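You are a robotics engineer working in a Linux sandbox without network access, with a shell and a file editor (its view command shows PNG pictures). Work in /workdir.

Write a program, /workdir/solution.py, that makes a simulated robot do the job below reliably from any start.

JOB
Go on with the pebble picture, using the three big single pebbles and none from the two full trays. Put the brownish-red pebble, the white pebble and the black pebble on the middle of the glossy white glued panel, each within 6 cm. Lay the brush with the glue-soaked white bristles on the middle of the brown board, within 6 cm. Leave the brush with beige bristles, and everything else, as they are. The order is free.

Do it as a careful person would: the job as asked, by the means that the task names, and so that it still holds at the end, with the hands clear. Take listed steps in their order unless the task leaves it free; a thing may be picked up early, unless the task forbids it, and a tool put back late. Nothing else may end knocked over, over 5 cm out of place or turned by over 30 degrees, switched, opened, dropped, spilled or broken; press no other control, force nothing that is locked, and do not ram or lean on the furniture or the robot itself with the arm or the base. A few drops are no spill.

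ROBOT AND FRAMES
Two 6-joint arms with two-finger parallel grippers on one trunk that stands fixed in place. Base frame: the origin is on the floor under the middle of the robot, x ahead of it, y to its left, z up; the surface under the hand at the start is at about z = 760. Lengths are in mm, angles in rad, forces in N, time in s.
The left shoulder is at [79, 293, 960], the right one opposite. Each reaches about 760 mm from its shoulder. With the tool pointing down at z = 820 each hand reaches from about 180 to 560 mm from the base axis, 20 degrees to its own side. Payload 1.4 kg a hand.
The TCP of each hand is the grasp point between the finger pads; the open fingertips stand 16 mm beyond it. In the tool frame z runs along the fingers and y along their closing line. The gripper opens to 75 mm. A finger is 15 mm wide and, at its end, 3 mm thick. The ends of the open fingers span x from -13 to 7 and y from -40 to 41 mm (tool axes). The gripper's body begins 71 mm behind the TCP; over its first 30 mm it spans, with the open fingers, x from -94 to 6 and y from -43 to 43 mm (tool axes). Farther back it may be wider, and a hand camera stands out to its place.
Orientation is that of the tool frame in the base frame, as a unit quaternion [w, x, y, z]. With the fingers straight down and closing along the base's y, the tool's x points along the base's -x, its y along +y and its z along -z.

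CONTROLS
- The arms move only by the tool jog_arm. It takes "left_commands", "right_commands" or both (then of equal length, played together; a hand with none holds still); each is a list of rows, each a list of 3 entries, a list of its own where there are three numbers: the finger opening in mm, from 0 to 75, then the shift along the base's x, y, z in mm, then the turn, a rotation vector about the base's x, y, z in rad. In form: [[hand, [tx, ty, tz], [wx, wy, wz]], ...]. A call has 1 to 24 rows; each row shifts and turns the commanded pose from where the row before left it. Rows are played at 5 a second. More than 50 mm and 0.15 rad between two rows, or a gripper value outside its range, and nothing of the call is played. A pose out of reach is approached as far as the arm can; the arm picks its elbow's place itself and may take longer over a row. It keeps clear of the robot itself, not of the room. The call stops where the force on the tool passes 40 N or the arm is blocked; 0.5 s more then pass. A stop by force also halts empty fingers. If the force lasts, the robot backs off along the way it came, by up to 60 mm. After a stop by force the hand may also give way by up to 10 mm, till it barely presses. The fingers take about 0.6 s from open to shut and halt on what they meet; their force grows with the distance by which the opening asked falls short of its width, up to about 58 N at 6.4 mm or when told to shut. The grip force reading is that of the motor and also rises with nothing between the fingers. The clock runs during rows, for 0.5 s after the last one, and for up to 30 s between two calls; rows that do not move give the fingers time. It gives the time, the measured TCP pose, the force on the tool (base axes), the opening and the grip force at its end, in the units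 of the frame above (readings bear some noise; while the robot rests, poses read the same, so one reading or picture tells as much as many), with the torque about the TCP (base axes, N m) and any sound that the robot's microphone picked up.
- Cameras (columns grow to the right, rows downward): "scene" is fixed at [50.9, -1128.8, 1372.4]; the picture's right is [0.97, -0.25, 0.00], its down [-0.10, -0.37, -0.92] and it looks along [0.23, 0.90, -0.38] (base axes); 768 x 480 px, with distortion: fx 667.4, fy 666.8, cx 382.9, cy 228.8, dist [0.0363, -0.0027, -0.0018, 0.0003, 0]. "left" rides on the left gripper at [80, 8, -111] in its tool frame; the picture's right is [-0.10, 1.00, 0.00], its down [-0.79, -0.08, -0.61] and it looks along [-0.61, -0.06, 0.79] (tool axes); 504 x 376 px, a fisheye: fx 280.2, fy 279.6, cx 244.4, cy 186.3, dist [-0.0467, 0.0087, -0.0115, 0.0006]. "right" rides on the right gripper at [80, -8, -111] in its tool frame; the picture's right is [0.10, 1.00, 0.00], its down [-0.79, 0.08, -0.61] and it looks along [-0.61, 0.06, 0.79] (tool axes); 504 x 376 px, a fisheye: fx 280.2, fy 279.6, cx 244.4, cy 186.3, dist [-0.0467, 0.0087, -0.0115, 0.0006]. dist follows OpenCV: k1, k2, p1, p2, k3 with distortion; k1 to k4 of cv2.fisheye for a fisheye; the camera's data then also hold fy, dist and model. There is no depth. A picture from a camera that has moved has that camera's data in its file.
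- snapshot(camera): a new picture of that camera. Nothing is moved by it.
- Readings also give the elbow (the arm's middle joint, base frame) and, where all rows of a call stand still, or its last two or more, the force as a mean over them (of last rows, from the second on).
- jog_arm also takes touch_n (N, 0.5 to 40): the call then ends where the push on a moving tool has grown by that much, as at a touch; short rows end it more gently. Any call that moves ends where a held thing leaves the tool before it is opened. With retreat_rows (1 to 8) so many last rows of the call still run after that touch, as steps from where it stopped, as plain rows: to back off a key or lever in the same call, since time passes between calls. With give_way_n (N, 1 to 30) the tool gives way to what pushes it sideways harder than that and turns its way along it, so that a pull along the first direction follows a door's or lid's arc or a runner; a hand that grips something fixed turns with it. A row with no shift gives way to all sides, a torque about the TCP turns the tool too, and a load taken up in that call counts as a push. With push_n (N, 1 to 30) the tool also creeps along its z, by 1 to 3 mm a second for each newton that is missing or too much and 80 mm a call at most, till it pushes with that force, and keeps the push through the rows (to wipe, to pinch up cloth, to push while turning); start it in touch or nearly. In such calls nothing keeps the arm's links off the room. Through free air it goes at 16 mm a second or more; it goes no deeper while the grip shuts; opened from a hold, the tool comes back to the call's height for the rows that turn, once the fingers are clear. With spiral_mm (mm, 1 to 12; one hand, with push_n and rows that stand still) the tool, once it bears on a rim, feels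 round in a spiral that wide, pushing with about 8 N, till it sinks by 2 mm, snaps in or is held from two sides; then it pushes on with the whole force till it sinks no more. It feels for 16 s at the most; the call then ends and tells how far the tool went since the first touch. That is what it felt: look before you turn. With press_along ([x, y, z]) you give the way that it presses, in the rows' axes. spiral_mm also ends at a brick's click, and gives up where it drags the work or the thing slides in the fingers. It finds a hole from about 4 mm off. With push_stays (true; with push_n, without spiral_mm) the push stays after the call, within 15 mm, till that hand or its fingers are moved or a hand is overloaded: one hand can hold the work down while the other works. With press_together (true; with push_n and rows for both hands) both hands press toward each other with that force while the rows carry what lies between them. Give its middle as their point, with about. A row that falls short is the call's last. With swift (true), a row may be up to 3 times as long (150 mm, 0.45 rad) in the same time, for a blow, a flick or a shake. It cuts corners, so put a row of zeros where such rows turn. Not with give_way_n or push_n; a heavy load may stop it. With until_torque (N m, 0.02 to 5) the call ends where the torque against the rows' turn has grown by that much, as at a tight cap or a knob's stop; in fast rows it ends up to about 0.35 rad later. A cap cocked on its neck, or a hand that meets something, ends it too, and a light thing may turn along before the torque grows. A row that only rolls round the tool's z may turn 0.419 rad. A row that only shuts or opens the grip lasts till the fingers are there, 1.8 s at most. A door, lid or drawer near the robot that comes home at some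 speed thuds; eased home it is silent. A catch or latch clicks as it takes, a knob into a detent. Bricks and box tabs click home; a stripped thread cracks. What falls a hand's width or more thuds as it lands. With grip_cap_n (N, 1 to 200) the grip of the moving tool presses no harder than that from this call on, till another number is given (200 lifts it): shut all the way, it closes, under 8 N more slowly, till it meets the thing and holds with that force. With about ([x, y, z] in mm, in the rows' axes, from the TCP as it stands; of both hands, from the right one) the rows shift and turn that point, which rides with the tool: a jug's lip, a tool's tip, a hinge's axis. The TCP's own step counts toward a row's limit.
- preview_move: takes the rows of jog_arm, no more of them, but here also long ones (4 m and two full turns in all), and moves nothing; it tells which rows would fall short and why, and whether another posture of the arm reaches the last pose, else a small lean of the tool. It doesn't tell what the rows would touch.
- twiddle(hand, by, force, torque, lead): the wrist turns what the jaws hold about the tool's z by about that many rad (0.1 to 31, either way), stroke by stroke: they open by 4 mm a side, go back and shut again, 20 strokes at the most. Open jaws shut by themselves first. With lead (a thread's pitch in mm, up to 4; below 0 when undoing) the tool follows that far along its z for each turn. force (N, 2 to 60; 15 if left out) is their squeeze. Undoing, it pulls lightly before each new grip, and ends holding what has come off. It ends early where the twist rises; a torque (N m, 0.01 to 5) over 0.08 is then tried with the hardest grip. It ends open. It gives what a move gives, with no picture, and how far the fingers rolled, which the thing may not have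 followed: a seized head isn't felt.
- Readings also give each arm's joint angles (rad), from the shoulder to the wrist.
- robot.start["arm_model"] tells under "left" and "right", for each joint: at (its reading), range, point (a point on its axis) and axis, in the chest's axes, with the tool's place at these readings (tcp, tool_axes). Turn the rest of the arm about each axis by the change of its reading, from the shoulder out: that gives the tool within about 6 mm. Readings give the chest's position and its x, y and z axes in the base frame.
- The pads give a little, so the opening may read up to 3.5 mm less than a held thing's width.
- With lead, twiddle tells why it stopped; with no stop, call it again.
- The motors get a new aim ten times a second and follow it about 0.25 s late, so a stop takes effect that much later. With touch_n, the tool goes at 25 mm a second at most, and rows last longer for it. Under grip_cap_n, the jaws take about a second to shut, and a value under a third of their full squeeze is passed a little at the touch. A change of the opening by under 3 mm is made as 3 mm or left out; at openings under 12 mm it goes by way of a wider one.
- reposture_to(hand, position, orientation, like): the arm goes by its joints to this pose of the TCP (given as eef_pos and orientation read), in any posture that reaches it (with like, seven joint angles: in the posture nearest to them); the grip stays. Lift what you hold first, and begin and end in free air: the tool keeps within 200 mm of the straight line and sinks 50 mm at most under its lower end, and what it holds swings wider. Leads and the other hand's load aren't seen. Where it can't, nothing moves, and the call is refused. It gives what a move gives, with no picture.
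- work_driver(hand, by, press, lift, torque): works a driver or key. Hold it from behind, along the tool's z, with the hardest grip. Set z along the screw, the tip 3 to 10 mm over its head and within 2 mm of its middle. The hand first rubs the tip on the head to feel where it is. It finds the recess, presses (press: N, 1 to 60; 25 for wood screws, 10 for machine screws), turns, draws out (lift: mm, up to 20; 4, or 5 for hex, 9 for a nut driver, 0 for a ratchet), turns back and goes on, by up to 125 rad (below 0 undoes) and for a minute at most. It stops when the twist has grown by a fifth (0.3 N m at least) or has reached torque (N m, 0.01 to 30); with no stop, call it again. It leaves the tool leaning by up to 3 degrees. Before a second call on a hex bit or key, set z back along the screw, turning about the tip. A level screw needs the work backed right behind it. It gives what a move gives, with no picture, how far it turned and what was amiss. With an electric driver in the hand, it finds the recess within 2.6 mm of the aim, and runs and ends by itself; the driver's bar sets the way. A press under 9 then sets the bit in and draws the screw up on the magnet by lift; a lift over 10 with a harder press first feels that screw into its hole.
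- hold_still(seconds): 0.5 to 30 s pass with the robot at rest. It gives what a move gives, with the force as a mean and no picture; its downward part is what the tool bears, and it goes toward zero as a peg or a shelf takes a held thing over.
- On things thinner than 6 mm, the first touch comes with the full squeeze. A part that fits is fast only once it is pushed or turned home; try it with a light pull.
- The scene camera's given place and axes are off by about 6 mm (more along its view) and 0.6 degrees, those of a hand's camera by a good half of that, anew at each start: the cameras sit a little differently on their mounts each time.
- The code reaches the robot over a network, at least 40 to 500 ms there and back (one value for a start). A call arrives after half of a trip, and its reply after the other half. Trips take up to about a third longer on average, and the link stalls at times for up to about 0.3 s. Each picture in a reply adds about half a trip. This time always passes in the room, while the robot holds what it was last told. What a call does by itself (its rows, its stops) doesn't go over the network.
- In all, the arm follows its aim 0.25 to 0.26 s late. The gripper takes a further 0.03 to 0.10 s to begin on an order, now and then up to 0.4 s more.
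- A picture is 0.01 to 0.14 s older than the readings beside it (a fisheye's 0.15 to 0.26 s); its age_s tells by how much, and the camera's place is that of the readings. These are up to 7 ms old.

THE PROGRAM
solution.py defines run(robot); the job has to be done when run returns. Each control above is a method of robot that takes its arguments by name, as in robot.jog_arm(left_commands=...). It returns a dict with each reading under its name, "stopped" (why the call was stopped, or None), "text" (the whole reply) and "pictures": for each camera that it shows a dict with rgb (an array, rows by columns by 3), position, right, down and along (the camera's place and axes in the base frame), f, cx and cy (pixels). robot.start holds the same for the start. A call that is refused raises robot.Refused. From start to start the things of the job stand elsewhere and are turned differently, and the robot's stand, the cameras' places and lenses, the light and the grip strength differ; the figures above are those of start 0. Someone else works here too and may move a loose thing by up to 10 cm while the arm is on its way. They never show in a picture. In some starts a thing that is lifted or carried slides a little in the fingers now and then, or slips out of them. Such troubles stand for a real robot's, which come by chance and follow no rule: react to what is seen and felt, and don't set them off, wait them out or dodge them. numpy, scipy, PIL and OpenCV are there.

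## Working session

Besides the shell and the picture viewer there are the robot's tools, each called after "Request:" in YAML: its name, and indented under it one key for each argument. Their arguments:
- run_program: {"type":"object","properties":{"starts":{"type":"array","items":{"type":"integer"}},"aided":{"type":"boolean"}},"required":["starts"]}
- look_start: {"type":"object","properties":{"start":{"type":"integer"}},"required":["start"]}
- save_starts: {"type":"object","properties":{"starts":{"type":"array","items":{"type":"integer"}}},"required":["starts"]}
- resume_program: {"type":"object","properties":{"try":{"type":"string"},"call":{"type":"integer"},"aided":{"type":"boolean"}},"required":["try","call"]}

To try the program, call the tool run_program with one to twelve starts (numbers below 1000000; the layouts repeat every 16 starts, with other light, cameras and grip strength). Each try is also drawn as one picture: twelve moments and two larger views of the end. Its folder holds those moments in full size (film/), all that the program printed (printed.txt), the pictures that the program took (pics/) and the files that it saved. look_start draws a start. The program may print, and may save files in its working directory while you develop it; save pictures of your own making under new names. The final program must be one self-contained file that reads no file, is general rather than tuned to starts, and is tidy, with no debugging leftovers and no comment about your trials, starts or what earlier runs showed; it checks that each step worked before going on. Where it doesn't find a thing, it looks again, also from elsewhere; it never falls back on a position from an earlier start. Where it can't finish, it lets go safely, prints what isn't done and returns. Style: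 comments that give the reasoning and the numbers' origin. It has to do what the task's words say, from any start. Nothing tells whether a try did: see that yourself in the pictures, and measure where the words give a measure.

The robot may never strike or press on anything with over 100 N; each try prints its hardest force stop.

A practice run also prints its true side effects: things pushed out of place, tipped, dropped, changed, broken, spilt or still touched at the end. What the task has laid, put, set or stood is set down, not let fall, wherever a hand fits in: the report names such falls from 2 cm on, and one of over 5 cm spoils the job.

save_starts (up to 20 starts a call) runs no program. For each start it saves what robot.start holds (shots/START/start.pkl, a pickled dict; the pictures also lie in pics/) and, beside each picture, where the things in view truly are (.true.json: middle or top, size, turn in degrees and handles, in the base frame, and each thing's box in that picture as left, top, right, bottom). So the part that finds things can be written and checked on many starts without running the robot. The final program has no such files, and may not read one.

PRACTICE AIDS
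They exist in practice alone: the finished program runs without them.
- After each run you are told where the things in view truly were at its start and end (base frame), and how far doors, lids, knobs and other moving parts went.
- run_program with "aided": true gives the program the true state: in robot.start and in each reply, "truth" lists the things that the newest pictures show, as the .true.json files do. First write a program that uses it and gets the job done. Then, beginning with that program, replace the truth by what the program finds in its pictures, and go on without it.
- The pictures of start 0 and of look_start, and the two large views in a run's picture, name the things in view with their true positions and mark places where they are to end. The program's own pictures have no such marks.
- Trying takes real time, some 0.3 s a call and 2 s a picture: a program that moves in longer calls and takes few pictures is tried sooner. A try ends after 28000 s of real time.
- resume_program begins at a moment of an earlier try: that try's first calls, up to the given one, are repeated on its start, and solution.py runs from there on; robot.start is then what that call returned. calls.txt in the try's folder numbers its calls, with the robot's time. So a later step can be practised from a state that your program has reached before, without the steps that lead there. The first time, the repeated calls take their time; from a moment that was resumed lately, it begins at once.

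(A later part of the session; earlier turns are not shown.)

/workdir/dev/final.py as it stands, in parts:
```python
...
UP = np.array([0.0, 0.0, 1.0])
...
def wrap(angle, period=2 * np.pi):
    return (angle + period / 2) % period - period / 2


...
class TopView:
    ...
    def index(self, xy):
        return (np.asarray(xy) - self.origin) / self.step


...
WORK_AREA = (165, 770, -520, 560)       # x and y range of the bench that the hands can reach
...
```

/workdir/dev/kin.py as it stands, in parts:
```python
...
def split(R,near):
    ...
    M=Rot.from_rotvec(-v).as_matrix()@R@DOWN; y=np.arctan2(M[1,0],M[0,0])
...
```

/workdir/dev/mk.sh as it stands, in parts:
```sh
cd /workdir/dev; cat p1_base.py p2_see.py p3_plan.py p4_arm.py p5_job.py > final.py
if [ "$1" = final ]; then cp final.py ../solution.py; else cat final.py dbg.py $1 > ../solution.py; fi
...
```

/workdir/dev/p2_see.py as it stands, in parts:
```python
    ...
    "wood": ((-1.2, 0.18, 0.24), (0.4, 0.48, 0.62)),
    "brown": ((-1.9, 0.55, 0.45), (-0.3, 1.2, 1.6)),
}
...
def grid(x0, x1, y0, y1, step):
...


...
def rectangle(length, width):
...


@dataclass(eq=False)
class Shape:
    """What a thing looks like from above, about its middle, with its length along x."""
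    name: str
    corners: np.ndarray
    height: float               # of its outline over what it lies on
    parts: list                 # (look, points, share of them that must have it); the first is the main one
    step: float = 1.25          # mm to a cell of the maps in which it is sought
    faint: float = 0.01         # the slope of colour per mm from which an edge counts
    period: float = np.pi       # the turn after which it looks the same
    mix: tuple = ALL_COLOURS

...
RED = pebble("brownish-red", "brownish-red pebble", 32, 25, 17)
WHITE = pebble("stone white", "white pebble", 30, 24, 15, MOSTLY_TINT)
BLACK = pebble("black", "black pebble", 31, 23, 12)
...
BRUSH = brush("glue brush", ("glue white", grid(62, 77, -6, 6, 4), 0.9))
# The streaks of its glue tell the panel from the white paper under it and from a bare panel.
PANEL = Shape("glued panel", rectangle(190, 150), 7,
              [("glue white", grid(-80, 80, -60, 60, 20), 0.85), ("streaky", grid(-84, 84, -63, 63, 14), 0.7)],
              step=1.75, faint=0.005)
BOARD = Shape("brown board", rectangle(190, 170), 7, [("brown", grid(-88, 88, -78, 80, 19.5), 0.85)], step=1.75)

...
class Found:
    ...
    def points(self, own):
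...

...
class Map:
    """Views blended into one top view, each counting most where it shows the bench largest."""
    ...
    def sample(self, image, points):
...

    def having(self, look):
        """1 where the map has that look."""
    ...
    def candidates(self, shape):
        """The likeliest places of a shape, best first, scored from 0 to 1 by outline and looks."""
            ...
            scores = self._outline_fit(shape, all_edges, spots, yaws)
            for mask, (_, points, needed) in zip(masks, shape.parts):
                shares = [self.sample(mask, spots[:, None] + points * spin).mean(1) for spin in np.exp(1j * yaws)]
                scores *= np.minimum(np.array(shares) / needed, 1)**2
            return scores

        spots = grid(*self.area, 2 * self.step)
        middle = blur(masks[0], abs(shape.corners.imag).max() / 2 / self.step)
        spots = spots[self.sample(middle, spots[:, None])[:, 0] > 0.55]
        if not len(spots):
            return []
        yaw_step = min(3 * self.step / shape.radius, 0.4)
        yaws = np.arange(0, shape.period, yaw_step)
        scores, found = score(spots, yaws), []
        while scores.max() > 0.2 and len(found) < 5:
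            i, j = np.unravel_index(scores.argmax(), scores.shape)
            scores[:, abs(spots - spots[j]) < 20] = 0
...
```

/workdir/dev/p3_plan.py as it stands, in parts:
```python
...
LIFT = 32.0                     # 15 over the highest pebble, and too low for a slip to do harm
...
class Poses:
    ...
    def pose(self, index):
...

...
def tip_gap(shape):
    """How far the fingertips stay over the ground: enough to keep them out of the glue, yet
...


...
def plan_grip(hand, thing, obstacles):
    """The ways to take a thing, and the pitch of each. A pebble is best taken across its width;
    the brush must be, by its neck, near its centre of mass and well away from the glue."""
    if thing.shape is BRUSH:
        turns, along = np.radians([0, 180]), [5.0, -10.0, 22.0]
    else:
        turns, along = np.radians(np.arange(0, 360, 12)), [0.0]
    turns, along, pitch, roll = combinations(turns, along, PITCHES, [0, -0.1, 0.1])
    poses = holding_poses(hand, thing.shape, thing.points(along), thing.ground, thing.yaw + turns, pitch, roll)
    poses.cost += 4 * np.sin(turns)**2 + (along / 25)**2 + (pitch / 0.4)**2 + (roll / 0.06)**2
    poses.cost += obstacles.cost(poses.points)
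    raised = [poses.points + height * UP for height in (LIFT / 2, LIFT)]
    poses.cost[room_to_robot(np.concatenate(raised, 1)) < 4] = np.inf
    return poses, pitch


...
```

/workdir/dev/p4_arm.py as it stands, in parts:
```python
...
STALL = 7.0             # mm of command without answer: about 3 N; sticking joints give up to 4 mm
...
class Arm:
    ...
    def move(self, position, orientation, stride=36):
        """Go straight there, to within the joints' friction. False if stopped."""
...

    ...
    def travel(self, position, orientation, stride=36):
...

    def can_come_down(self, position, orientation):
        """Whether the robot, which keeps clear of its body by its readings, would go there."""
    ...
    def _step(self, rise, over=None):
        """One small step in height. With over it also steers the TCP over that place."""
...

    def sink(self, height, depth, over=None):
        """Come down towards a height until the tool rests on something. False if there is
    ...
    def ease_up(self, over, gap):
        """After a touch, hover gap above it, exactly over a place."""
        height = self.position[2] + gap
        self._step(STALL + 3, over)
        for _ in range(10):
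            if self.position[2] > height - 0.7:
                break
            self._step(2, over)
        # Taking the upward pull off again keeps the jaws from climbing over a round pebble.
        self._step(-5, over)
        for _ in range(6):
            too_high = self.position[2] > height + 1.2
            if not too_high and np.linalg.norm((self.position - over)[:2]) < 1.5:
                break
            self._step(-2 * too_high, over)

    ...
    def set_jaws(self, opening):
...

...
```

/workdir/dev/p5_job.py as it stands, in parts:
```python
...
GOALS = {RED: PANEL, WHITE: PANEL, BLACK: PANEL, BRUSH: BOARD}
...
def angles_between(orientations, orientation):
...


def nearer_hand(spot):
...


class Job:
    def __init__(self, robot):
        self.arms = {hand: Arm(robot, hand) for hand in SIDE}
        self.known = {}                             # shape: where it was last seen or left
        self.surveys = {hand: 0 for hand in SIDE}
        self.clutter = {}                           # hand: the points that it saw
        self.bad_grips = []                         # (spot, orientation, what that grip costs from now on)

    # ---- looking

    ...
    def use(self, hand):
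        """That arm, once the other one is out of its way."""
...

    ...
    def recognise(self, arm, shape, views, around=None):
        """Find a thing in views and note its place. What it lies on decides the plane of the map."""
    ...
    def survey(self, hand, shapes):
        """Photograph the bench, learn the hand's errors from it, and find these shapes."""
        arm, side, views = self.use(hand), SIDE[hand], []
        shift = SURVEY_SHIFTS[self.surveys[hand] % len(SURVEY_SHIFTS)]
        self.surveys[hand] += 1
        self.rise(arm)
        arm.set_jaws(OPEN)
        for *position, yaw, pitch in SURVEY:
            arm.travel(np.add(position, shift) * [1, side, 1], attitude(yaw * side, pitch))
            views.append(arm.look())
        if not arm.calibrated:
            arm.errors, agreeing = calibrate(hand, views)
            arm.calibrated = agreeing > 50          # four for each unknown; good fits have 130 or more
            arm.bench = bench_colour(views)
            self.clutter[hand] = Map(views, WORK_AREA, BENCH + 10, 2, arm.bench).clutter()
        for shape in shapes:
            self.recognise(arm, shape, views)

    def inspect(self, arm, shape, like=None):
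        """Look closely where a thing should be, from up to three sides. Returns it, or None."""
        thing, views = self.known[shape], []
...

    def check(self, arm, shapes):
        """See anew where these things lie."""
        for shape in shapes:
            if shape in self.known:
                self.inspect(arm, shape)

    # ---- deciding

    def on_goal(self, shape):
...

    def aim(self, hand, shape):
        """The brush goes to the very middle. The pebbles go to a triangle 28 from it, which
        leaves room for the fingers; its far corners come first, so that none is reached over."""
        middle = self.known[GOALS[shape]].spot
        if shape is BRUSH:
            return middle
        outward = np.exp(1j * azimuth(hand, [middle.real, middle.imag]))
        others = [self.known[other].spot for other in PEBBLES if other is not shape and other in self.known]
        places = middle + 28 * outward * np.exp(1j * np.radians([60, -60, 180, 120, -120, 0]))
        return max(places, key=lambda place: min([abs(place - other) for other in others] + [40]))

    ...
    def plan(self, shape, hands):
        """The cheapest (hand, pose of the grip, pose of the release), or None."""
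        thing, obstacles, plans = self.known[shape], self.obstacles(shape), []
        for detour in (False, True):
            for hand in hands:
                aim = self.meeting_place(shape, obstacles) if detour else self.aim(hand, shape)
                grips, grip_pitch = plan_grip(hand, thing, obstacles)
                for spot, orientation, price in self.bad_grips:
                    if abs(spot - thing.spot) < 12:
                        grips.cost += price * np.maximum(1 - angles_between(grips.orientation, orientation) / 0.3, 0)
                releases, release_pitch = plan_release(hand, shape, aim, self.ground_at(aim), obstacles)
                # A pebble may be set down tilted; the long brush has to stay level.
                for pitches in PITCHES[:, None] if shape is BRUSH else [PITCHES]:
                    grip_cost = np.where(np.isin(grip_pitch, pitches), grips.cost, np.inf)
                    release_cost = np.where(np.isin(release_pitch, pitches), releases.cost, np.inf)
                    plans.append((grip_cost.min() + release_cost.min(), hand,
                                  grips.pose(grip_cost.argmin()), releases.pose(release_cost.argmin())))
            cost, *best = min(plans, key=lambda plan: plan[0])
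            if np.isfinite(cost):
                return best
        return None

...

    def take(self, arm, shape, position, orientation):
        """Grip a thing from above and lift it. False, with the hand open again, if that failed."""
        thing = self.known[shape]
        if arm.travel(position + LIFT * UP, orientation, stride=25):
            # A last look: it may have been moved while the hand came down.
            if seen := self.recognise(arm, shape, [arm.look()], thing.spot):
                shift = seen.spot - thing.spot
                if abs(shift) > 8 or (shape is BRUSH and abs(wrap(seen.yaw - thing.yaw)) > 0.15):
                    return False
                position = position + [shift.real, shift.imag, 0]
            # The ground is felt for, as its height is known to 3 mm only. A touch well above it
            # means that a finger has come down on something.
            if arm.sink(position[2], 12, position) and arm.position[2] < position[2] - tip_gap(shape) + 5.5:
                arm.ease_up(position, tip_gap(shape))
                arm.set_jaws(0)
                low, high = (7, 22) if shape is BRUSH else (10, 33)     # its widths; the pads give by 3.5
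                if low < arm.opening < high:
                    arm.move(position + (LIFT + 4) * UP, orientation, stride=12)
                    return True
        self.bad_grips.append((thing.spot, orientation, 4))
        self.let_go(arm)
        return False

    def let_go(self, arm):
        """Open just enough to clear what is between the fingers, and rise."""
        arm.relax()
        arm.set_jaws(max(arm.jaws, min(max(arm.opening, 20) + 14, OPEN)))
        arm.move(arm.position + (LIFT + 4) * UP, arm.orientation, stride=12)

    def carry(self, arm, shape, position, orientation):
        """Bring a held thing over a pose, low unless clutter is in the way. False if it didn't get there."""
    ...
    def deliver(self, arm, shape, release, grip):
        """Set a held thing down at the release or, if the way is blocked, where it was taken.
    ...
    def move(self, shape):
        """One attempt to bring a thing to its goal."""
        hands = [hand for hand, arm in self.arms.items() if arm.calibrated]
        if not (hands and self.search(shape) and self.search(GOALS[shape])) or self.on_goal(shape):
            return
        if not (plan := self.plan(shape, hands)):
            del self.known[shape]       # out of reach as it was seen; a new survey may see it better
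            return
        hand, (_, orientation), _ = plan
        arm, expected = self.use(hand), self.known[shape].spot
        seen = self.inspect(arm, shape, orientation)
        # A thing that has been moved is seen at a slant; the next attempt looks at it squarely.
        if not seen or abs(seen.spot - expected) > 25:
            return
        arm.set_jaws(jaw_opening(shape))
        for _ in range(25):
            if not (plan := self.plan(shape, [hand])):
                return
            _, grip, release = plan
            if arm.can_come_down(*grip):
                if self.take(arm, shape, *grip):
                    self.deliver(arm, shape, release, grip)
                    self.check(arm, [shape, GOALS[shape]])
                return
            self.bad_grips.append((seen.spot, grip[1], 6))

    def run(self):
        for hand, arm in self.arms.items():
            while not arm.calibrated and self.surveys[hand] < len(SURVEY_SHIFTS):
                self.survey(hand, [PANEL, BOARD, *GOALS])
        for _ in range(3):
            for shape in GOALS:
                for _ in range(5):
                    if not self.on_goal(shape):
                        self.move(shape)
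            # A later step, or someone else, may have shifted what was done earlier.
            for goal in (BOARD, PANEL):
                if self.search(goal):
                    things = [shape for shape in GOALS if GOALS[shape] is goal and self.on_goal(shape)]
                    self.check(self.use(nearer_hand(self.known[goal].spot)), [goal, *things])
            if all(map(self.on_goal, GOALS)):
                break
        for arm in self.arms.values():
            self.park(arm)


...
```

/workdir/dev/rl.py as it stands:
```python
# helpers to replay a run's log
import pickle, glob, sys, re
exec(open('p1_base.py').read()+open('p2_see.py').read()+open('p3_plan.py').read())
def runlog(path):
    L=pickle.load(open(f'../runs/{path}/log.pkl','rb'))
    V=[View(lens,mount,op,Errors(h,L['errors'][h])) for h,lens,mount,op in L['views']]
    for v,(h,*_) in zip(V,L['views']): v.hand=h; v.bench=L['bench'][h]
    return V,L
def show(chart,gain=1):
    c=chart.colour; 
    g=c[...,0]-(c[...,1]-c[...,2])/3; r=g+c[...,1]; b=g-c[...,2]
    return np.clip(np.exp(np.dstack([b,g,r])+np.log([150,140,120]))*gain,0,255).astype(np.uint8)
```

Request:
run_program:
  starts: [101,103,104,106]

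```text
start 101: the program ran to its end; ended at 551 s after 372 calls; force stops 0; side effects: none; picture: runs/010_start101/film.png
truly, at the start (base frame, mm): large veined round pebble middle [356.0, 7.0, 768.0], turned 126.0 degrees; glued panel top [555.0, -51.0, 768.0], turned 162.0 degrees; large chipped pebble middle [256.0, 72.0, 767.0], turned -47.0 degrees; large veined round pebble middle [391.0, -227.0, 766.0], turned 177.0 degrees; glue brush middle [278.0, 209.0, 764.0], turned 5.0 degrees; brown board top [537.0, 237.0, 768.0], turned 168.0 degrees; painted board middle [538.0, 242.0, 764.0], turned 168.0 degrees; small long pebble middle [450.0, -278.0, 766.0], turned -166.0 degrees; veined round pebble middle [441.0, -290.0, 767.0], turned 66.0 degrees; chipped pebble middle [456.0, -290.0, 768.0], turned 111.0 degrees; glued panel middle [558.0, -52.0, 764.0], turned 162.0 degrees; round pebble middle [450.0, -306.0, 769.0], turned -29.0 degrees; large angular pebble middle [479.0, -291.0, 771.0], turned -136.0 degrees; small veined round pebble middle [440.0, -314.0, 766.0], turned -67.0 degrees; long pebble middle [502.0, -280.0, 767.0], turned 14.0 degrees; speckled round pebble middle [450.0, -323.0, 767.0], turned -142.0 degrees
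truly, at the end (base frame, mm): large veined round pebble middle [556.0, -22.0, 777.0], turned 24.0 degrees; glued panel top [555.0, -51.0, 768.0], turned 162.0 degrees; large chipped pebble middle [574.0, -66.0, 776.0], turned 34.0 degrees; large veined round pebble middle [526.0, -68.0, 774.0], turned -155.0 degrees; glue brush middle [533.0, 218.0, 772.0], turned 82.0 degrees; brown board top [537.0, 237.0, 768.0], turned 168.0 degrees; small veined angular pebble middle [439.0, -411.0, 767.0], turned 70.0 degrees; large long pebble middle [442.0, -431.0, 768.0], turned 97.0 degrees; round pebble middle [445.0, -374.0, 770.0], turned 125.0 degrees; speckled round pebble middle [447.0, -396.0, 768.0], turned -159.0 degrees; small chipped pebble middle [440.0, -345.0, 766.0], turned -116.0 degrees; large long pebble middle [445.0, -458.0, 768.0], turned -49.0 degrees; speckled round pebble middle [450.0, -355.0, 767.0], turned 147.0 degrees; large angular pebble middle [457.0, -417.0, 770.0], turned 99.0 degrees; small veined round pebble middle [449.0, -337.0, 767.0], turned -80.0 degrees; small veined long pebble middle [444.0, -471.0, 766.0], turned -17.0 degrees
Not done: the glue brush was not seen on the middle of the brown board.
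s:l s:r m:brown m:white m:black unseen:brown m:glue  s:l m:glue  unseen:brown s:r s:l m:glue  unseen:brown s:r m:glue  unseen:brown t=550

start 103: the program ran to its end; ended at 384 s after 254 calls; force stops 0; side effects: none; picture: runs/010_start103/film.png
truly, at the start (base frame, mm): large veined round pebble middle [295.0, 3.0, 768.0], turned 138.0 degrees; glued panel top [562.0, -23.0, 768.0], turned -79.0 degrees; large chipped pebble middle [249.0, 117.0, 767.0], turned -59.0 degrees; large veined round pebble middle [273.0, -54.0, 766.0], turned 81.0 degrees; glue brush middle [323.0, 278.0, 764.0], turned -130.0 degrees; brown board top [547.0, 213.0, 768.0], turned -92.0 degrees; small long pebble middle [400.0, -278.0, 766.0], turned -166.0 degrees; veined round pebble middle [391.0, -290.0, 767.0], turned 66.0 degrees; small veined angular pebble middle [415.0, -280.0, 767.0], turned 22.0 degrees; chipped pebble middle [406.0, -290.0, 768.0], turned 111.0 degrees; paper sheet middle [550.0, 0.0, 760.0], its own corners [[402.0, 105.0, 760.0], [401.0, -105.0, 761.0], [698.0, -105.0, 761.0], [699.0, 105.0, 760.0]], 100% lying open; glued panel middle [561.0, -20.0, 764.0], turned -79.0 degrees; large angular pebble middle [429.0, -291.0, 771.0], turned -136.0 degrees; round pebble middle [400.0, -306.0, 769.0], turned -29.0 degrees; long pebble middle [452.0, -280.0, 767.0], turned 14.0 degrees; small veined round pebble middle [390.0, -314.0, 766.0], turned -67.0 degrees
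truly, at the end (base frame, mm): large veined round pebble middle [561.0, 6.0, 777.0], turned 32.0 degrees; glued panel top [562.0, -23.0, 768.0], turned -79.0 degrees; large chipped pebble middle [585.0, -37.0, 776.0], turned -133.0 degrees; large veined round pebble middle [533.0, -37.0, 774.0], turned 30.0 degrees; glue brush middle [540.0, 198.0, 772.0], turned 94.0 degrees; brown board top [543.0, 213.0, 768.0], turned -92.0 degrees; small veined angular pebble middle [389.0, -411.0, 767.0], turned 70.0 degrees; round pebble middle [395.0, -374.0, 770.0], turned 125.0 degrees; speckled round pebble middle [397.0, -396.0, 768.0], turned -159.0 degrees; large long pebble middle [392.0, -431.0, 768.0], turned 97.0 degrees; large angular pebble middle [407.0, -417.0, 770.0], turned 99.0 degrees; small chipped pebble middle [390.0, -345.0, 766.0], turned -116.0 degrees; speckled round pebble middle [400.0, -355.0, 767.0], turned 147.0 degrees; large long pebble middle [395.0, -458.0, 768.0], turned -49.0 degrees; long pebble middle [413.0, -383.0, 767.0], turned -131.0 degrees; small veined round pebble middle [399.0, -337.0, 767.0], turned -80.0 degrees
s:l s:r m:brown m:white m:black m:glue  t=383

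start 104: the program ran to its end; ended at 410 s after 279 calls; force stops 0; side effects: none; picture: runs/010_start104/film.png
truly, at the start (base frame, mm): large veined round pebble middle [236.0, -129.0, 768.0], turned 102.0 degrees; glued panel top [569.0, -93.0, 768.0], turned 172.0 degrees; large chipped pebble middle [254.0, 51.0, 767.0], turned 132.0 degrees; large veined round pebble middle [262.0, -289.0, 766.0], turned 149.0 degrees; glue brush middle [327.0, 173.0, 764.0], turned -90.0 degrees; brown board top [523.0, 161.0, 768.0], turned 96.0 degrees; small long pebble middle [400.0, -328.0, 766.0], turned -166.0 degrees; veined round pebble middle [391.0, -340.0, 767.0], turned 66.0 degrees; small veined angular pebble middle [415.0, -330.0, 767.0], turned 22.0 degrees; chipped pebble middle [406.0, -340.0, 768.0], turned 111.0 degrees; large angular pebble middle [429.0, -341.0, 771.0], turned -136.0 degrees; round pebble middle [400.0, -356.0, 769.0], turned -29.0 degrees; long pebble middle [452.0, -330.0, 767.0], turned 14.0 degrees; small veined round pebble middle [389.0, -364.0, 766.0], turned -67.0 degrees; paper sheet middle [550.0, -50.0, 760.0], its own corners [[402.0, 55.0, 760.0], [401.0, -155.0, 761.0], [698.0, -155.0, 761.0], [699.0, 55.0, 760.0]], 100% lying open; long pebble middle [468.0, -329.0, 766.0], turned -156.0 degrees
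truly, at the end (base frame, mm): large veined round pebble middle [574.0, -64.0, 777.0], turned 31.0 degrees; glued panel top [569.0, -93.0, 768.0], turned 172.0 degrees; large chipped pebble middle [588.0, -111.0, 776.0], turned 71.0 degrees; large veined round pebble middle [538.0, -108.0, 774.0], turned -154.0 degrees; glue brush middle [518.0, 159.0, 772.0], turned -64.0 degrees; brown board top [523.0, 161.0, 768.0], turned 96.0 degrees; round pebble middle [395.0, -424.0, 770.0], turned 125.0 degrees; small veined round pebble middle [389.0, -364.0, 766.0], turned -67.0 degrees; speckled round pebble middle [400.0, -405.0, 767.0], turned 147.0 degrees; small veined round pebble middle [399.0, -387.0, 767.0], turned -80.0 degrees; speckled round pebble middle [399.0, -373.0, 767.0], turned -142.0 degrees; paint brush middle [385.0, 449.0, 764.0], turned 88.0 degrees; speckled round pebble middle [397.0, -446.0, 768.0], turned -159.0 degrees; round pebble middle [400.0, -356.0, 769.0], turned -29.0 degrees; veined round pebble middle [391.0, -340.0, 767.0], turned 66.0 degrees; speckled round pebble middle [415.0, -394.0, 770.0], turned -163.0 degrees
s:l s:r m:brown m:white m:black takefail:glue  m:glue  m:glue  m:glue  t=409

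start 106: the program ran to its end; ended at 323 s after 250 calls; force stops 0; side effects: none; picture: runs/010_start106/film.png
truly, at the start (base frame, mm): large veined round pebble middle [332.0, 17.0, 768.0], turned 5.0 degrees; glued panel top [611.0, -77.0, 768.0], turned 98.0 degrees; large chipped pebble middle [203.0, -15.0, 767.0], turned 130.0 degrees; large veined round pebble middle [356.0, -258.0, 766.0], turned 112.0 degrees; glue brush middle [283.0, 262.0, 764.0], turned -18.0 degrees; brown board top [619.0, 189.0, 768.0], turned 8.0 degrees; paper sheet middle [550.0, -50.0, 760.0], its own corners [[402.0, 55.0, 760.0], [402.0, -155.0, 761.0], [698.0, -155.0, 760.0], [698.0, 55.0, 760.0]], 100% lying open; chipped pebble middle [406.0, -340.0, 768.0], turned 111.0 degrees; large angular pebble middle [429.0, -341.0, 771.0], turned -136.0 degrees; round pebble middle [400.0, -356.0, 769.0], turned -29.0 degrees; paint brush middle [385.0, 449.0, 764.0], turned 88.0 degrees; bare panel middle [515.0, 400.0, 764.0], turned -88.0 degrees; angular pebble middle [447.0, -350.0, 768.0], turned 112.0 degrees; veined angular pebble middle [419.0, -364.0, 767.0], turned 40.0 degrees; speckled chipped pebble middle [463.0, -343.0, 768.0], turned 171.0 degrees; painted board middle [620.0, 184.0, 764.0], turned 8.0 degrees
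truly, at the end (base frame, mm): large veined round pebble middle [616.0, -47.0, 777.0], turned 9.0 degrees; glued panel top [612.0, -77.0, 768.0], turned 98.0 degrees; large chipped pebble middle [640.0, -97.0, 776.0], turned 178.0 degrees; large veined round pebble middle [584.0, -92.0, 774.0], turned -152.0 degrees; glue brush middle [607.0, 177.0, 772.0], turned -119.0 degrees; brown board top [619.0, 189.0, 768.0], turned 8.0 degrees; round pebble middle [395.0, -424.0, 770.0], turned 125.0 degrees; speckled round pebble middle [400.0, -405.0, 767.0], turned 147.0 degrees; small veined round pebble middle [399.0, -387.0, 767.0], turned -80.0 degrees; speckled round pebble middle [400.0, -373.0, 767.0], turned -142.0 degrees; round pebble middle [400.0, -356.0, 769.0], turned -29.0 degrees; speckled round pebble middle [397.0, -446.0, 768.0], turned -159.0 degrees; paint brush middle [385.0, 449.0, 764.0], turned 88.0 degrees; speckled round pebble middle [415.0, -394.0, 770.0], turned -163.0 degrees; round pebble middle [415.0, -415.0, 768.0], turned -149.0 degrees; long pebble middle [413.0, -432.0, 767.0], turned -131.0 degrees
s:l s:r m:brown m:white m:black m:glue  t=323
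```

```bash
cd /workdir; grep -n "" runs/010_start101/log.txt | sed -n '/MOVE black/,$p' | grep -E "find|INSPECT|MOVE|SURVEY|TAKE" | cut -c1-140 | head -50; echo; sed -n '/MOVE glue/,$p' runs/010_start104/log.txt | cut -c1-170 | head -64
```

```text
109: 216.8 #148 MOVE black pebble
110: 216.8 #148 INSPECT  black pebble 
113: 221.9 #150   find black pebble [22] 760.0 (392-228j) => 388.7 -228.4 yaw -3 score 0.92
116: 225.2 #153 TAKE  black pebble  
119: 227.0 #155   find black pebble [23] 760.0 (389-228j) => 385.2 -227.7 yaw -3 score 0.92
131: 266.8 #196 INSPECT  black pebble
135: 270.0 #200   find black pebble [24] 768.0 (525-71j) => 524.2 -72.1 yaw 31 score 0.93
136: 270.0 #200 INSPECT  glued panel
139: 271.8 #202   find glued panel [25] 760.0 (549-57j) => 549.8 -57.6 yaw 72 score 0.78
140: 271.8 #202 MOVE glue brush
142: 277.3 #203 INSPECT  glue brush 
145: 279.9 #205   find glue brush [26] 760.0 (278+207j) => 276.0 208.1 yaw 4 score 0.91
148: 283.1 #208 TAKE  glue brush  
151: 285.4 #210   find glue brush [27] 760.0 (276+208j) => 276.2 209.5 yaw 5 score 0.92
163: 320.0 #244 INSPECT  glue brush
167: 324.6 #248   find glue brush [28] 768.0 (536+226j) => 533.9 217.9 yaw 81 score 0.93
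168: 324.6 #248 INSPECT  brown board
171: 326.4 #250   find brown board [29] 760.0 (534+227j) => None
174: 330.1 #252   find brown board [30] 760.0 (534+227j) => None
175: 330.1 #252   find brown board [29, 30] 760.0 (534+227j) => None
178: 333.7 #254   find brown board [31] 760.0 (534+227j) => None
179: 333.7 #254   find brown board [29, 30, 31] 760.0 (534+227j) => None
180: 333.7 #254 INSPECT FAILED
181: 333.7 #254 MOVE glue brush
182: 333.7 #254 SURVEY left 
197: 358.8 #268   find brown board [32, 33, 34, 35, 36, 37, 38] 760.0 None => 536.0 238.9 yaw 79 score 0.67
198: 358.8 #268 INSPECT  brown board
201: 361.5 #270   find brown board [39] 760.0 (536+239j) => None
204: 365.2 #272   find brown board [40] 760.0 (536+239j) => None
205: 365.2 #272   find brown board [39, 40] 760.0 (536+239j) => None
208: 371.9 #275   find brown board [41] 760.0 (536+239j) => None
209: 371.9 #275   find brown board [39, 40, 41] 760.0 (536+239j) => None
210: 371.9 #275 INSPECT FAILED
211: 371.9 #275 INSPECT  glue brush
214: 374.2 #277   find glue brush [42] 760.0 (534+218j) => 536.5 215.6 yaw 81 score 0.90
216: 378.2 #278 INSPECT  glued panel
219: 382.0 #280   find glued panel [43] 760.0 (550-58j) => 547.0 -53.4 yaw 72 score 0.71
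220: 382.0 #280 INSPECT  brownish-red pebble
223: 385.2 #282   find brownish-red pebble [44] 768.0 (554-29j) => 552.6 -28.0 yaw 26 score 0.91
224: 385.2 #282 INSPECT  white pebble
227: 386.9 #284   find white pebble [45] 768.0 (570-72j) => 568.5 -72.7 yaw 17 score 0.78
228: 386.9 #284 INSPECT  black pebble
231: 388.6 #286   find black pebble [46] 768.0 (524-72j) => 523.2 -70.1 yaw 24 score 0.93
232: 388.6 #286 MOVE glue brush
233: 388.6 #286 SURVEY right 
249: 416.1 #301   find brown board [47, 48, 49, 50, 51, 52, 53] 760.0 None => None
250: 416.1 #301 SURVEY left 
267: 447.7 #317   find brown board [54, 55, 56, 57, 58, 59, 60] 760.0 None => 538.9 237.2 yaw 78 score 0.76
268: 447.7 #317 INSPECT  brown board
271: 451.1 #319   find brown board [61] 760.0 (539+237j) => None

 281.7 #186 MOVE glue brush
 287.4 #187     r move err [0.3 1.7 -2.3] n 1 -> True [300.3 -398.3 977.7] (0 0 0) op 74.8 gf 0 lead [-0.3 -1.7 2.4]
 287.4 #187 INSPECT  glue brush 
 292.2 #188     l move err [-1.4 0.8 1.4] n 1 -> True [324.5 199.3 905.4] (-90 1 0) op 75.0 gf 0 lead [1.4 -0.8 -1.3]
 292.2 #189     look 26
 292.2 #189   find glue brush [26] 760.0 (326+171j) => 325.6 173.5 yaw 269 score 0.92
 296.1 #191     l set_jaws 38.0 n 2 -> None [325.9 198.9 904.6] (-90 1 1) op 37.0 gf 0 lead [-0.1 -0.3 -0.5]
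 296.1 #192     l can_come_down err [0.4 28.7 126.8] n 1 -> True [325.9 198.9 904.6] (-90 1 1) op 37.0 gf 0 lead [-0.1 -0.3 -0.5]
 296.1 #192 TAKE  glue brush  
 298.6 #193     l move err [2.5 0.6 4.0] n 1 -> True [328.1 170.8 813.9] (-91 8 0) op 37.0 gf 0 lead [-2.4 -0.7 -4.2]
 298.6 #194     look 27
 298.6 #194   find glue brush [27] 760.0 (326+174j) => None
 309.8 #205     l sink dz 1.9 n 11 -> True [325.8 169.9 779.7] (-90 8 0) op 37.0 gf 0 lead [-2.3 1.2 -11.2]
 311.7 #207     l ease_up err [0.1 -0.4 1.9] n 2 -> None [325.7 169.8 779.7] (-90 8 0) op 37.0 gf 0 lead [-2.9 1.3 -6.1]
 314.8 #209     l set_jaws 0 n 2 -> None [318.0 170.7 779.6] (-90 8 -1) op 0.0 gf 2 lead [4.8 0.3 -5.9]
 315.9 #210     l relax  n 1 -> None [317.4 170.1 779.8] (-90 8 -1) op 0.0 gf 0 lead [0.6 0.7 -0.2]
 318.1 #212     l set_jaws 34 n 2 -> None [327.7 168.6 780.5] (-91 8 2) op 33.9 gf 0 lead [-9.8 2.2 -0.9]
 320.1 #213     l move err [-3.6 2.7 -5.1] n 1 -> True [324.1 171.3 811.4] (-90 7 -1) op 34.1 gf 0 lead [3.6 -2.6 5.0]
 320.1 #213 TAKE FAILED
 320.1 #213 MOVE glue brush
 320.1 #213 INSPECT  glue brush 
 322.6 #215     l set_jaws 75.0 n 2 -> None [323.8 170.4 812.3] (-90 7 -1) op 74.8 gf 0 lead [3.9 -1.7 4.1]
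 324.5 #216     l move err [-4.4 -0.3 -6.3] n 1 -> True [321.2 200.9 897.7] (-90 1 0) op 74.8 gf 0 lead [4.1 0.5 6.5]
 324.5 #217     look 28
 324.5 #217   find glue brush [28] 760.0 (326+174j) => 293.7 88.7 yaw 272 score 0.91
 324.5 #217 MOVE glue brush
 324.5 #217 INSPECT  glue brush 
 326.9 #218     l move err [-2.6 0.4 0.2] n 1 -> True [291.1 116.8 904.2] (-90 1 0) op 74.8 gf 0 lead [2.5 -0.3 -0.0]
 326.9 #219     look 29
 326.9 #219   find glue brush [29] 760.0 (294+89j) => 293.5 88.9 yaw 272 score 0.92
 330.7 #221     l set_jaws 38.0 n 2 -> None [291.6 117.7 905.0] (-90 0 1) op 37.6 gf 0 lead [2.0 -1.2 -0.8]
 330.7 #222     l can_come_down err [-2.0 32.1 127.1] n 1 -> True [291.6 117.7 905.0] (-90 0 1) op 37.6 gf 0 lead [2.0 -1.2 -0.8]
 330.7 #222 TAKE  glue brush  
 333.4 #223     l move err [1.5 -1.4 3.6] n 1 -> True [295.1 84.2 813.4] (-88 8 0) op 37.6 gf 0 lead [-1.4 1.3 -3.7]
 333.4 #224     look 30
 333.4 #224   find glue brush [30] 760.0 (293+89j) => 292.4 87.8 yaw 272 score 0.92
 344.6 #235     l sink dz 2.7 n 11 -> True [292.7 84.7 780.5] (-88 8 0) op 37.6 gf 0 lead [-1.6 0.7 -11.8]
 346.5 #237     l ease_up err [-0.2 -0.1 2.8] n 2 -> None [292.4 84.4 780.6] (-88 8 0) op 37.6 gf 0 lead [-1.8 0.7 -6.8]
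 349.5 #239     l set_jaws 0 n 2 -> None [289.7 84.8 780.5] (-88 8 0) op 15.4 gf 28 lead [0.9 0.2 -6.7]
 351.4 #240     l move err [-4.3 3.0 -6.6] n 1 -> True [288.2 87.5 807.2] (-88 7 -1) op 15.4 gf 28 lead [4.1 -2.8 6.7]
 351.4 #240 DELIVER  glue brush  
 351.4 #240 CARRY  glue brush  
 355.4 #241     l move err [-1.8 -1.9 2.4] n 1 -> True [517.7 154.5 820.2] (-63 9 1) op 15.4 gf 28 lead [1.5 2.0 -2.2]
 366.1 #252     l sink dz -2.1 n 11 -> False [520.2 153.6 783.7] (-63 9 2) op 15.4 gf 27 lead [-0.7 2.8 -8.5]
 367.3 #253     l relax  n 1 -> None [519.2 152.9 785.9] (-63 9 1) op 15.4 gf 27 lead [1.1 0.6 -2.2]
 370.2 #255     l set_jaws 34 n 2 -> None [519.2 152.7 786.0] (-63 9 1) op 34.3 gf 0 lead [1.1 0.9 -2.3]
 372.2 #256     l move err [-4.1 1.2 -10.4] n 1 -> True [515.1 153.9 811.5] (-63 8 0) op 34.3 gf 0 lead [3.9 -1.1 10.4]
 372.2 #256 INSPECT  glue brush
 374.4 #258     l set_jaws 75.0 n 2 -> None [515.0 154.0 811.7] (-63 8 0) op 74.8 gf 0 lead [4.0 -1.2 10.2]
 376.4 #259     l move err [-1.9 -1.1 -7.7] n 1 -> True [496.2 191.2 899.2] (-60 8 0) op 74.8 gf 0 lead [1.4 1.2 7.8]
 376.4 #260     look 31
 376.4 #260   find glue brush [31] 768.0 (521+153j) => 517.8 161.5 yaw 296 score 0.92
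 376.4 #260 INSPECT  brown board
 378.4 #261     l move err [-1.0 0.1 -4.4] n 1 -> True [471.9 237.2 917.5] (-60 8 0) op 74.8 gf 0 lead [0.7 -0.1 4.5]
 378.4 #262     look 32
 378.4 #262   find brown board [32] 760.0 (520+155j) => None
 382.7 #263     l move err [-0.0 0.5 -3.4] n 1 -> True [425.4 155.4 918.5] (-1 8 0) op 74.8 gf 0 lead [-0.2 -0.4 3.5]
 382.7 #264     look 33
 382.7 #264   find brown board [33] 760.0 (520+155j) => 519.8 160.3 yaw 6 score 0.78
 382.7 #264 INSPECT  brown board
 385.0 #265     l move err [-1.8 -1.9 -3.6] n 1 -> True [423.1 158.3 918.3] (0 8 0) op 74.8 gf 0 lead [1.7 2.0 3.6]
 385.0 #266     look 34
 385.0 #266   find brown board [34] 760.0 (520+160j) => 521.0 163.3 yaw 6 score 0.78
 385.0 #266 INSPECT  glue brush
```

```bash
cd /workdir/dev; export OMP_NUM_THREADS=1; cat > d5.py <<'E'
exec(open('rl.py').read())
def parts(ch,f):
    o=[]
    for look,pts,need in f.shape.parts: o.append('%s %.2f'%(look,ch.sample(ch.having(look),f.points(pts)[None]).mean()))
    return o
def go(items,shape):
    ims=[];tops=[]
    for run,i,a in items:
        V,L=runlog(run); r=150
        ch=Map([V[i]],(a.real-r,a.real+r,a.imag-r,a.imag+r),767,shape.step,V[i].bench)
        C=ch.candidates(shape); im=cv2.resize(show(ch),(504,504),interpolation=cv2.INTER_CUBIC)
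        m=cv2.resize(ch.having(shape.parts[0][0]),(504,504)); 
        im[(cv2.Canny((m*255).astype(np.uint8),100,200)>0)]=(0,255,255)
        if C:
            p=(C[0].points(shape.corners)-complex(a.real-r,a.imag-r))*504/300
            cv2.polylines(im,[np.c_[p.imag,p.real].astype(np.int32)],True,(0,255,0),1)
            print(run,i,np.round(C[0].spot),'%.2f'%C[0].score,parts(ch,C[0]),'seen %.2f'%ch.sample((ch.strength>0).astype(np.float32),C[0].points(shape.outline)[None]).mean())
        ims.append(V[i].rgb[...,::-1]); tops.append(im)
    cv2.imwrite('/tmp/a.png',np.vstack([np.hstack(ims),np.hstack(tops)]))
if __name__=='__main__': go([('010_start101',29,536+238j),('010_start101',30,536+238j),('010_start104',32,520+160j)],BOARD)
E
python d5.py 2>&1 | grep -v Warn
```

```text
010_start104 32 (522+161j) 0.61 ['brown 0.71'] seen 0.77
```

View /tmp/a.png

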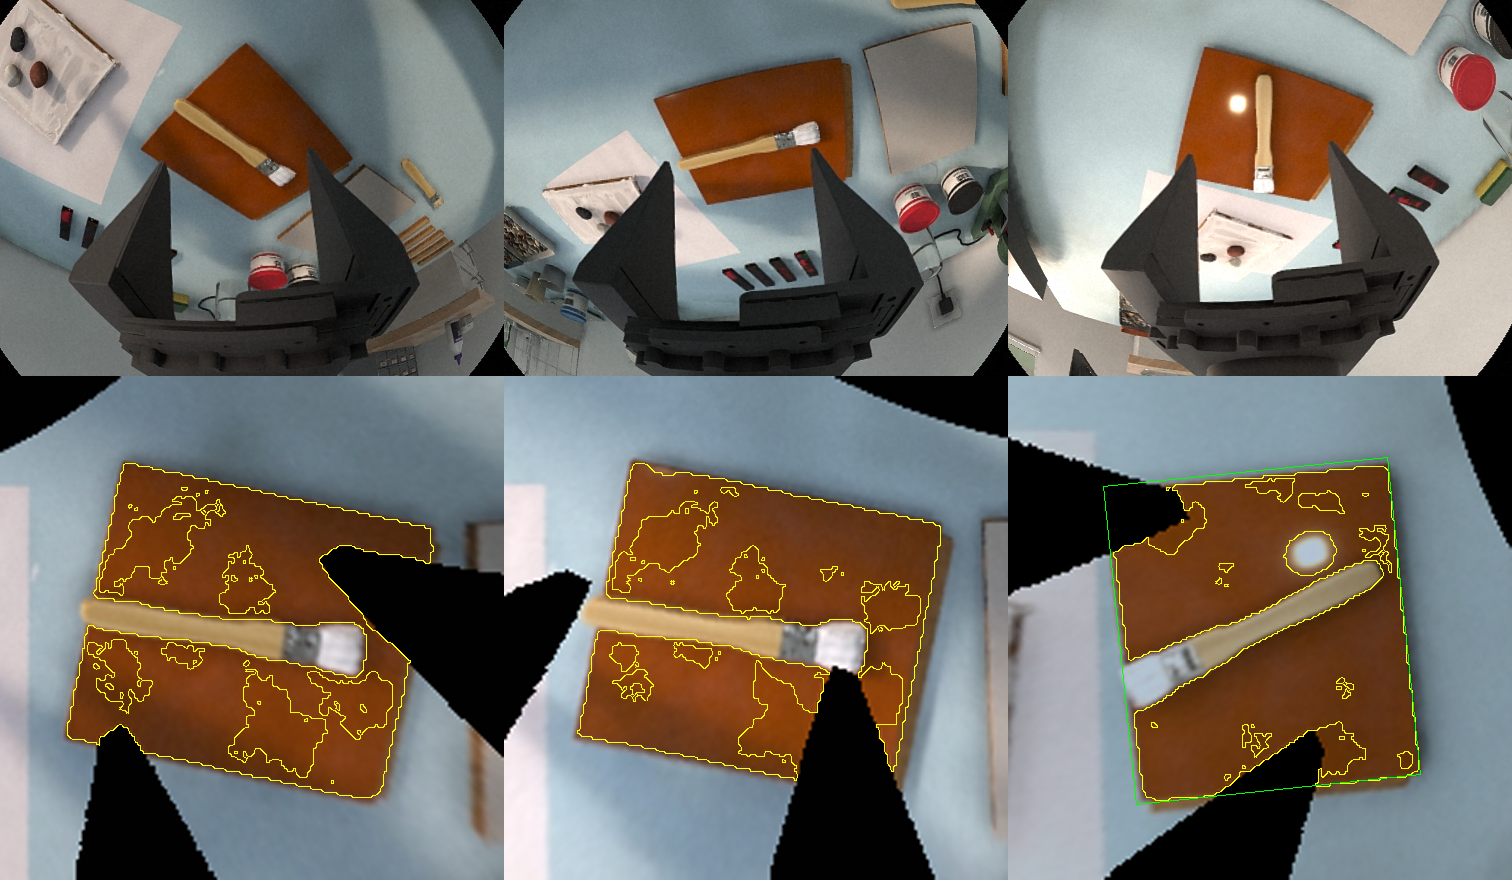

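```bash
cd /workdir/dev; export OMP_NUM_THREADS=1; cat > d6.py <<'E'
exec(open('rl.py').read())
import os
for run in sorted(glob.glob('../runs/01*_start*')):
    run=os.path.basename(run); V,L=runlog(run); txt=open(f'../runs/{run}/log.txt').read()
    m=re.findall(r'find brown board \[[^\]]*\] \S+ \S+ => (\S+) (\S+) yaw (\S+)',txt)[0]
    f=Found(BOARD,complex(float(m[0]),float(m[1])),np.radians(float(m[2])),1); a=f.spot;r=130
    for i in sorted({int(i) for i in re.findall(r'find brown board \[(\d+)\]',txt)})[:2]:
        ch=Map([V[i]],(a.real-r,a.real+r,a.imag-r,a.imag+r),767,1.75,V[i].bench)
        p=f.points(grid(-80,80,-70,70,4))[None]; c=ch.sample(ch.colour,p)[0]; c=c[(c[:,1]>.55)&(ch.sample(ch.seen.astype(np.float32),p)[0]>.99)]
        print(run,i,np.percentile(c,[2,50,99],axis=0).T.round(2).tolist())
E
python d6.py 2>&1 | grep -v Warn; python - <<'E'
def sub(f,pairs):
    s=open(f).read()
    for a,b in pairs:
        assert s.count(a)==1,(f,a,s.count(a))
        s=s.replace(a,b)
    open(f,'w').write(s)
sub('p2_see.py',[('(-0.3, 1.2, 1.6))','(-0.2, 1.6, 2.6))'),
('''BOARD = Shape("brown board", rectangle(190, 170), 7, [("brown", grid(-88, 88, -78, 80, 19.5), 0.85)], step=1.75)''',
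'''BOARD = Shape("brown board", rectangle(190, 170), 7, [("brown", grid(-88, 88, -78, 80, 19.5), 0.68)], step=1.75)'''),
('''# The streaks of its glue tell the panel from the white paper under it and from a bare panel.
''','''# The streaks of its glue tell the panel from the white paper under it and from a bare panel.
# The fingers and what has been laid there hide up to a third of either plate.
'''),
('grid(-80, 80, -60, 60, 20), 0.85), ("streaky", grid(-84, 84, -63, 63, 14), 0.7)]','grid(-80, 80, -60, 60, 20), 0.72), ("streaky", grid(-84, 84, -63, 63, 14), 0.7)]'),
('[:, 0] > 0.55]','[:, 0] > 0.48]'),
])
sub('p3_plan.py',[('[5.0, -10.0, 22.0]','[5.0, -10.0, 18.0]')])
sub('p4_arm.py',[('''        self._step(STALL + 3, over)
''','''        self._step(2 - self.lead[2], over)
'''),('''        self._step(-5, over)
''','''        self._step(-self.lead[2], over)
''')])
sub('p5_job.py',[
('''        for shape in shapes:
            self.recognise(arm, shape, views)
''','''        for shape in shapes:
            # The other hand has seen its own side better.
            if shape not in self.known or nearer_hand(self.known[shape].spot) == hand:
                self.recognise(arm, shape, views)
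'''),
('"""The cheapest (hand, pose of the grip, pose of the release), or None."""','"""The cheapest Plan, or None."""'),
('''                    plans.append((grip_cost.min() + release_cost.min(), hand,
                                  grips.pose(grip_cost.argmin()), releases.pose(release_cost.argmin())))
            cost, *best = min(plans, key=lambda plan: plan[0])
            if np.isfinite(cost):
''','''                    plans.append(Plan(hand, grips.pose(grip_cost.argmin()), releases.pose(release_cost.argmin()),
                                      detour, grip_cost.min() + release_cost.min()))
            best = min(plans, key=lambda plan: plan.cost)
            if np.isfinite(best.cost):
'''),
('''class Job:
''','''@dataclass
class Plan:
    hand: str
    grip: tuple             # position and orientation
    release: tuple
    detour: bool            # the release is only at a place where the other hand can take over
    cost: float


class Job:
'''),
('''        hand, (_, orientation), _ = plan
        arm, expected = self.use(hand), self.known[shape].spot
        seen = self.inspect(arm, shape, orientation)
''','''        arm, expected = self.use(plan.hand), self.known[shape].spot
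        if not (plan.detour or self.inspect(arm, GOALS[shape], plan.release[1])):
            return
        seen = self.inspect(arm, shape, plan.grip[1])
'''),
('''            if not (plan := self.plan(shape, [hand])):
                return
            _, grip, release = plan
            if arm.can_come_down(*grip):
                if self.take(arm, shape, *grip):
                    self.deliver(arm, shape, release, grip)
                    self.check(arm, [shape, GOALS[shape]])
                return
            self.bad_grips.append((seen.spot, grip[1], 6))
''','''            if not (plan := self.plan(shape, [arm.hand])):
                return
            if arm.can_come_down(*plan.grip):
                if self.take(arm, shape, *plan.grip):
                    self.deliver(arm, shape, plan.release, plan.grip)
                    self.inspect(arm, shape)
                return
            self.bad_grips.append((seen.spot, plan.grip[1], 6))
'''),
('''    def check(self, arm, shapes):
        """See anew where these things lie."""
        for shape in shapes:
            if shape in self.known:
                self.inspect(arm, shape)

''',''),
('''                    things = [shape for shape in GOALS if GOALS[shape] is goal and self.on_goal(shape)]
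                    self.check(self.use(nearer_hand(self.known[goal].spot)), [goal, *things])
''','''                    arm = self.use(nearer_hand(self.known[goal].spot))
                    for shape in [goal] + [s for s in GOALS if GOALS[s] is goal and self.on_goal(s)]:
                        self.inspect(arm, shape)
'''),
('''                position = position + [shift.real, shift.imag, 0]
''','''                position = position + [shift.real, shift.imag, 0]
            elif thing.spot not in self.doubted:
                pass
'''),
])
s=open('p5_job.py').read()
a=s.index('    def take(self'); b=s.index('    def let_go(self')
s=s[:a]+'''    def take(self, arm, shape, position, orientation):
        """Grip a thing from above and lift it. False, with the hand open again, if that failed."""
        thing = self.known[shape]
        if arm.travel(position + LIFT * UP, orientation, stride=25):
            # A last look: it may have been moved while the hand came down.
            if seen := self.recognise(arm, shape, [arm.look()], thing.spot):
                shift = seen.spot - thing.spot
                if abs(shift) > 8 or (shape is BRUSH and abs(wrap(seen.yaw - thing.yaw)) > 0.15):
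                    return False
                position = position + [shift.real, shift.imag, 0]
            # If it was missed here before and then found again in the same place, it is only
            # too close to be recognised.
            if (seen or self.failures_at(thing.spot)) and self.grip(arm, shape, position):
                arm.move(position + (LIFT + 4) * UP, orientation, stride=12)
                return True
        self.bad_grips.append((thing.spot, orientation, 4))
        self.let_go(arm)
        return False

    def grip(self, arm, shape, position):
        """The ground is felt for, as its height is known to 3 mm only. A touch well above it means
        that a finger has come down on something."""
        if not arm.sink(position[2], 12, position) or arm.position[2] > position[2] - tip_gap(shape) + 5.5:
            return False
        arm.ease_up(position, tip_gap(shape))
        arm.set_jaws(0)
        low, high = (7, 22) if shape is BRUSH else (10, 33)     # its widths; the pads give by 3.5
        return low < arm.opening < high

'''+s[b:]
s=s.replace('''                for spot, orientation, price in self.bad_grips:
                    if abs(spot - thing.spot) < 12:
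                        grips.cost += price * np.maximum(1 - angles_between(grips.orientation, orientation) / 0.3, 0)
''','''                for orientation, price in self.failures_at(thing.spot):
                    grips.cost += price * np.maximum(1 - angles_between(grips.orientation, orientation) / 0.3, 0)
''')
s=s.replace('''    def aim(self, hand''','''    def failures_at(self, spot):
        return [(orientation, price) for place, orientation, price in self.bad_grips if abs(place - spot) < 12]

    def aim(self, hand''')
open('p5_job.py','w').write(s)
E
cat > d7.py <<'E'
# replay all finds of runs with the present detector; print those whose outcome is weak or changed
exec(open('rl.py').read())
import os,warnings; warnings.simplefilter('ignore')
SH={s.name:s for s in (RED,WHITE,BLACK,BRUSH,PANEL,BOARD)}
names=sys.argv[2:] or list(SH)
for run in sorted(glob.glob('../runs/'+sys.argv[1])):
    run=os.path.basename(run); V,L=runlog(run); out={}
    for name,idx,g,ar,res in re.findall(r'find (.*?) \[([^\]]*)\] (\S+) (\S+) => (.*)',open(f'../runs/{run}/log.txt').read()):
        if not any(n in name for n in names): continue
        sh=SH[name]; vs=[V[int(i)] for i in idx.split(',')]
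        area=WORK_AREA
        if ar!='None': a=complex(ar); r=sh.radius+125; area=(a.real-r,a.real+r,a.imag-r,a.imag+r)
        C=Map(vs,area,float(g)+sh.height,sh.step,vs[0].bench).candidates(sh)
        far=[c for c in C[1:] if abs(c.spot-C[0].spot)>max(40,sh.radius)]
        out.setdefault(name,[]).append('%s:%s>%.2f%s'%('S' if ar=='None' else idx.replace(' ',''),res[-4:],C[0].score if C else 0,'/%.2f'%far[0].score if far and far[0].score>.4 else ''))
    for k,v in out.items(): print(run,k,' '.join(v[:14]))
E
python d7.py '010*' board panel
```

```text
010_start101 29 [[-1.33, -1.11, -0.76], [0.71, 0.89, 0.95], [0.73, 1.36, 1.9]]
010_start101 30 [[-1.24, -0.97, -0.52], [0.65, 0.87, 0.94], [0.67, 1.3, 2.02]]
010_start103 30 [[-1.46, -1.22, -0.83], [0.64, 0.8, 0.86], [0.58, 1.04, 1.74]]
010_start103 31 [[-1.4, -1.15, -0.79], [0.62, 0.8, 0.86], [0.57, 1.01, 1.76]]
010_start104 32 [[-1.4, -1.04, -0.69], [0.64, 0.8, 0.85], [0.64, 1.05, 1.96]]
010_start104 33 [[-1.34, -1.06, -0.84], [0.71, 0.81, 0.85], [0.75, 1.09, 1.81]]
010_start106 29 [[-1.53, -1.18, -0.91], [0.66, 0.81, 0.87], [0.61, 1.02, 1.75]]
010_start106 30 [[-1.53, -1.17, -0.91], [0.67, 0.81, 0.87], [0.63, 1.04, 1.77]]
010_start101 glued panel S:0.77>0.77/0.57 S:0.79>0.79 17:0.75>0.75 21:0.76>0.76 25:0.78>0.77 43:0.71>0.71 65:0.72>0.72 80:0.71>0.72
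010_start101 brown board S:0.77>0.94 S:0.91>0.91 29:None>0.91 30:None>0.92 29,30:None>0.91 31:None>0.90 29,30,31:None>0.87 S:0.67>0.90 39:None>0.92 40:None>0.91 39,40:None>0.90 41:None>0.89 39,40,41:None>0.86 S:None>0.62
010_start103 glued panel S:0.81>0.81 S:0.72>0.72 17:0.66>0.63 21:0.66>0.66 25:None>0.59 26:None>0.51 25,26:0.74>0.74 33:0.69>0.70
010_start103 brown board S:0.94>0.94 S:0.89>0.89 30:0.76>0.89 31:0.80>0.89
010_start104 glued panel S:None>0.57 S:0.78>0.78 17:0.74>0.74 21:0.73>0.73 25:0.74>0.74 36:0.68>0.68
010_start104 brown board S:0.85>0.93 S:0.95>0.95 32:None>0.87 33:0.78>0.91 34:0.78>0.89
010_start106 glued panel S:0.92>0.92 S:0.77>0.77/0.62 17:0.73>0.73 21:0.74>0.74 25:0.73>0.72 32:0.77>0.76
010_start106 brown board S:0.95>0.95 S:0.90>0.90 29:0.86>0.94 30:0.94>0.94
```

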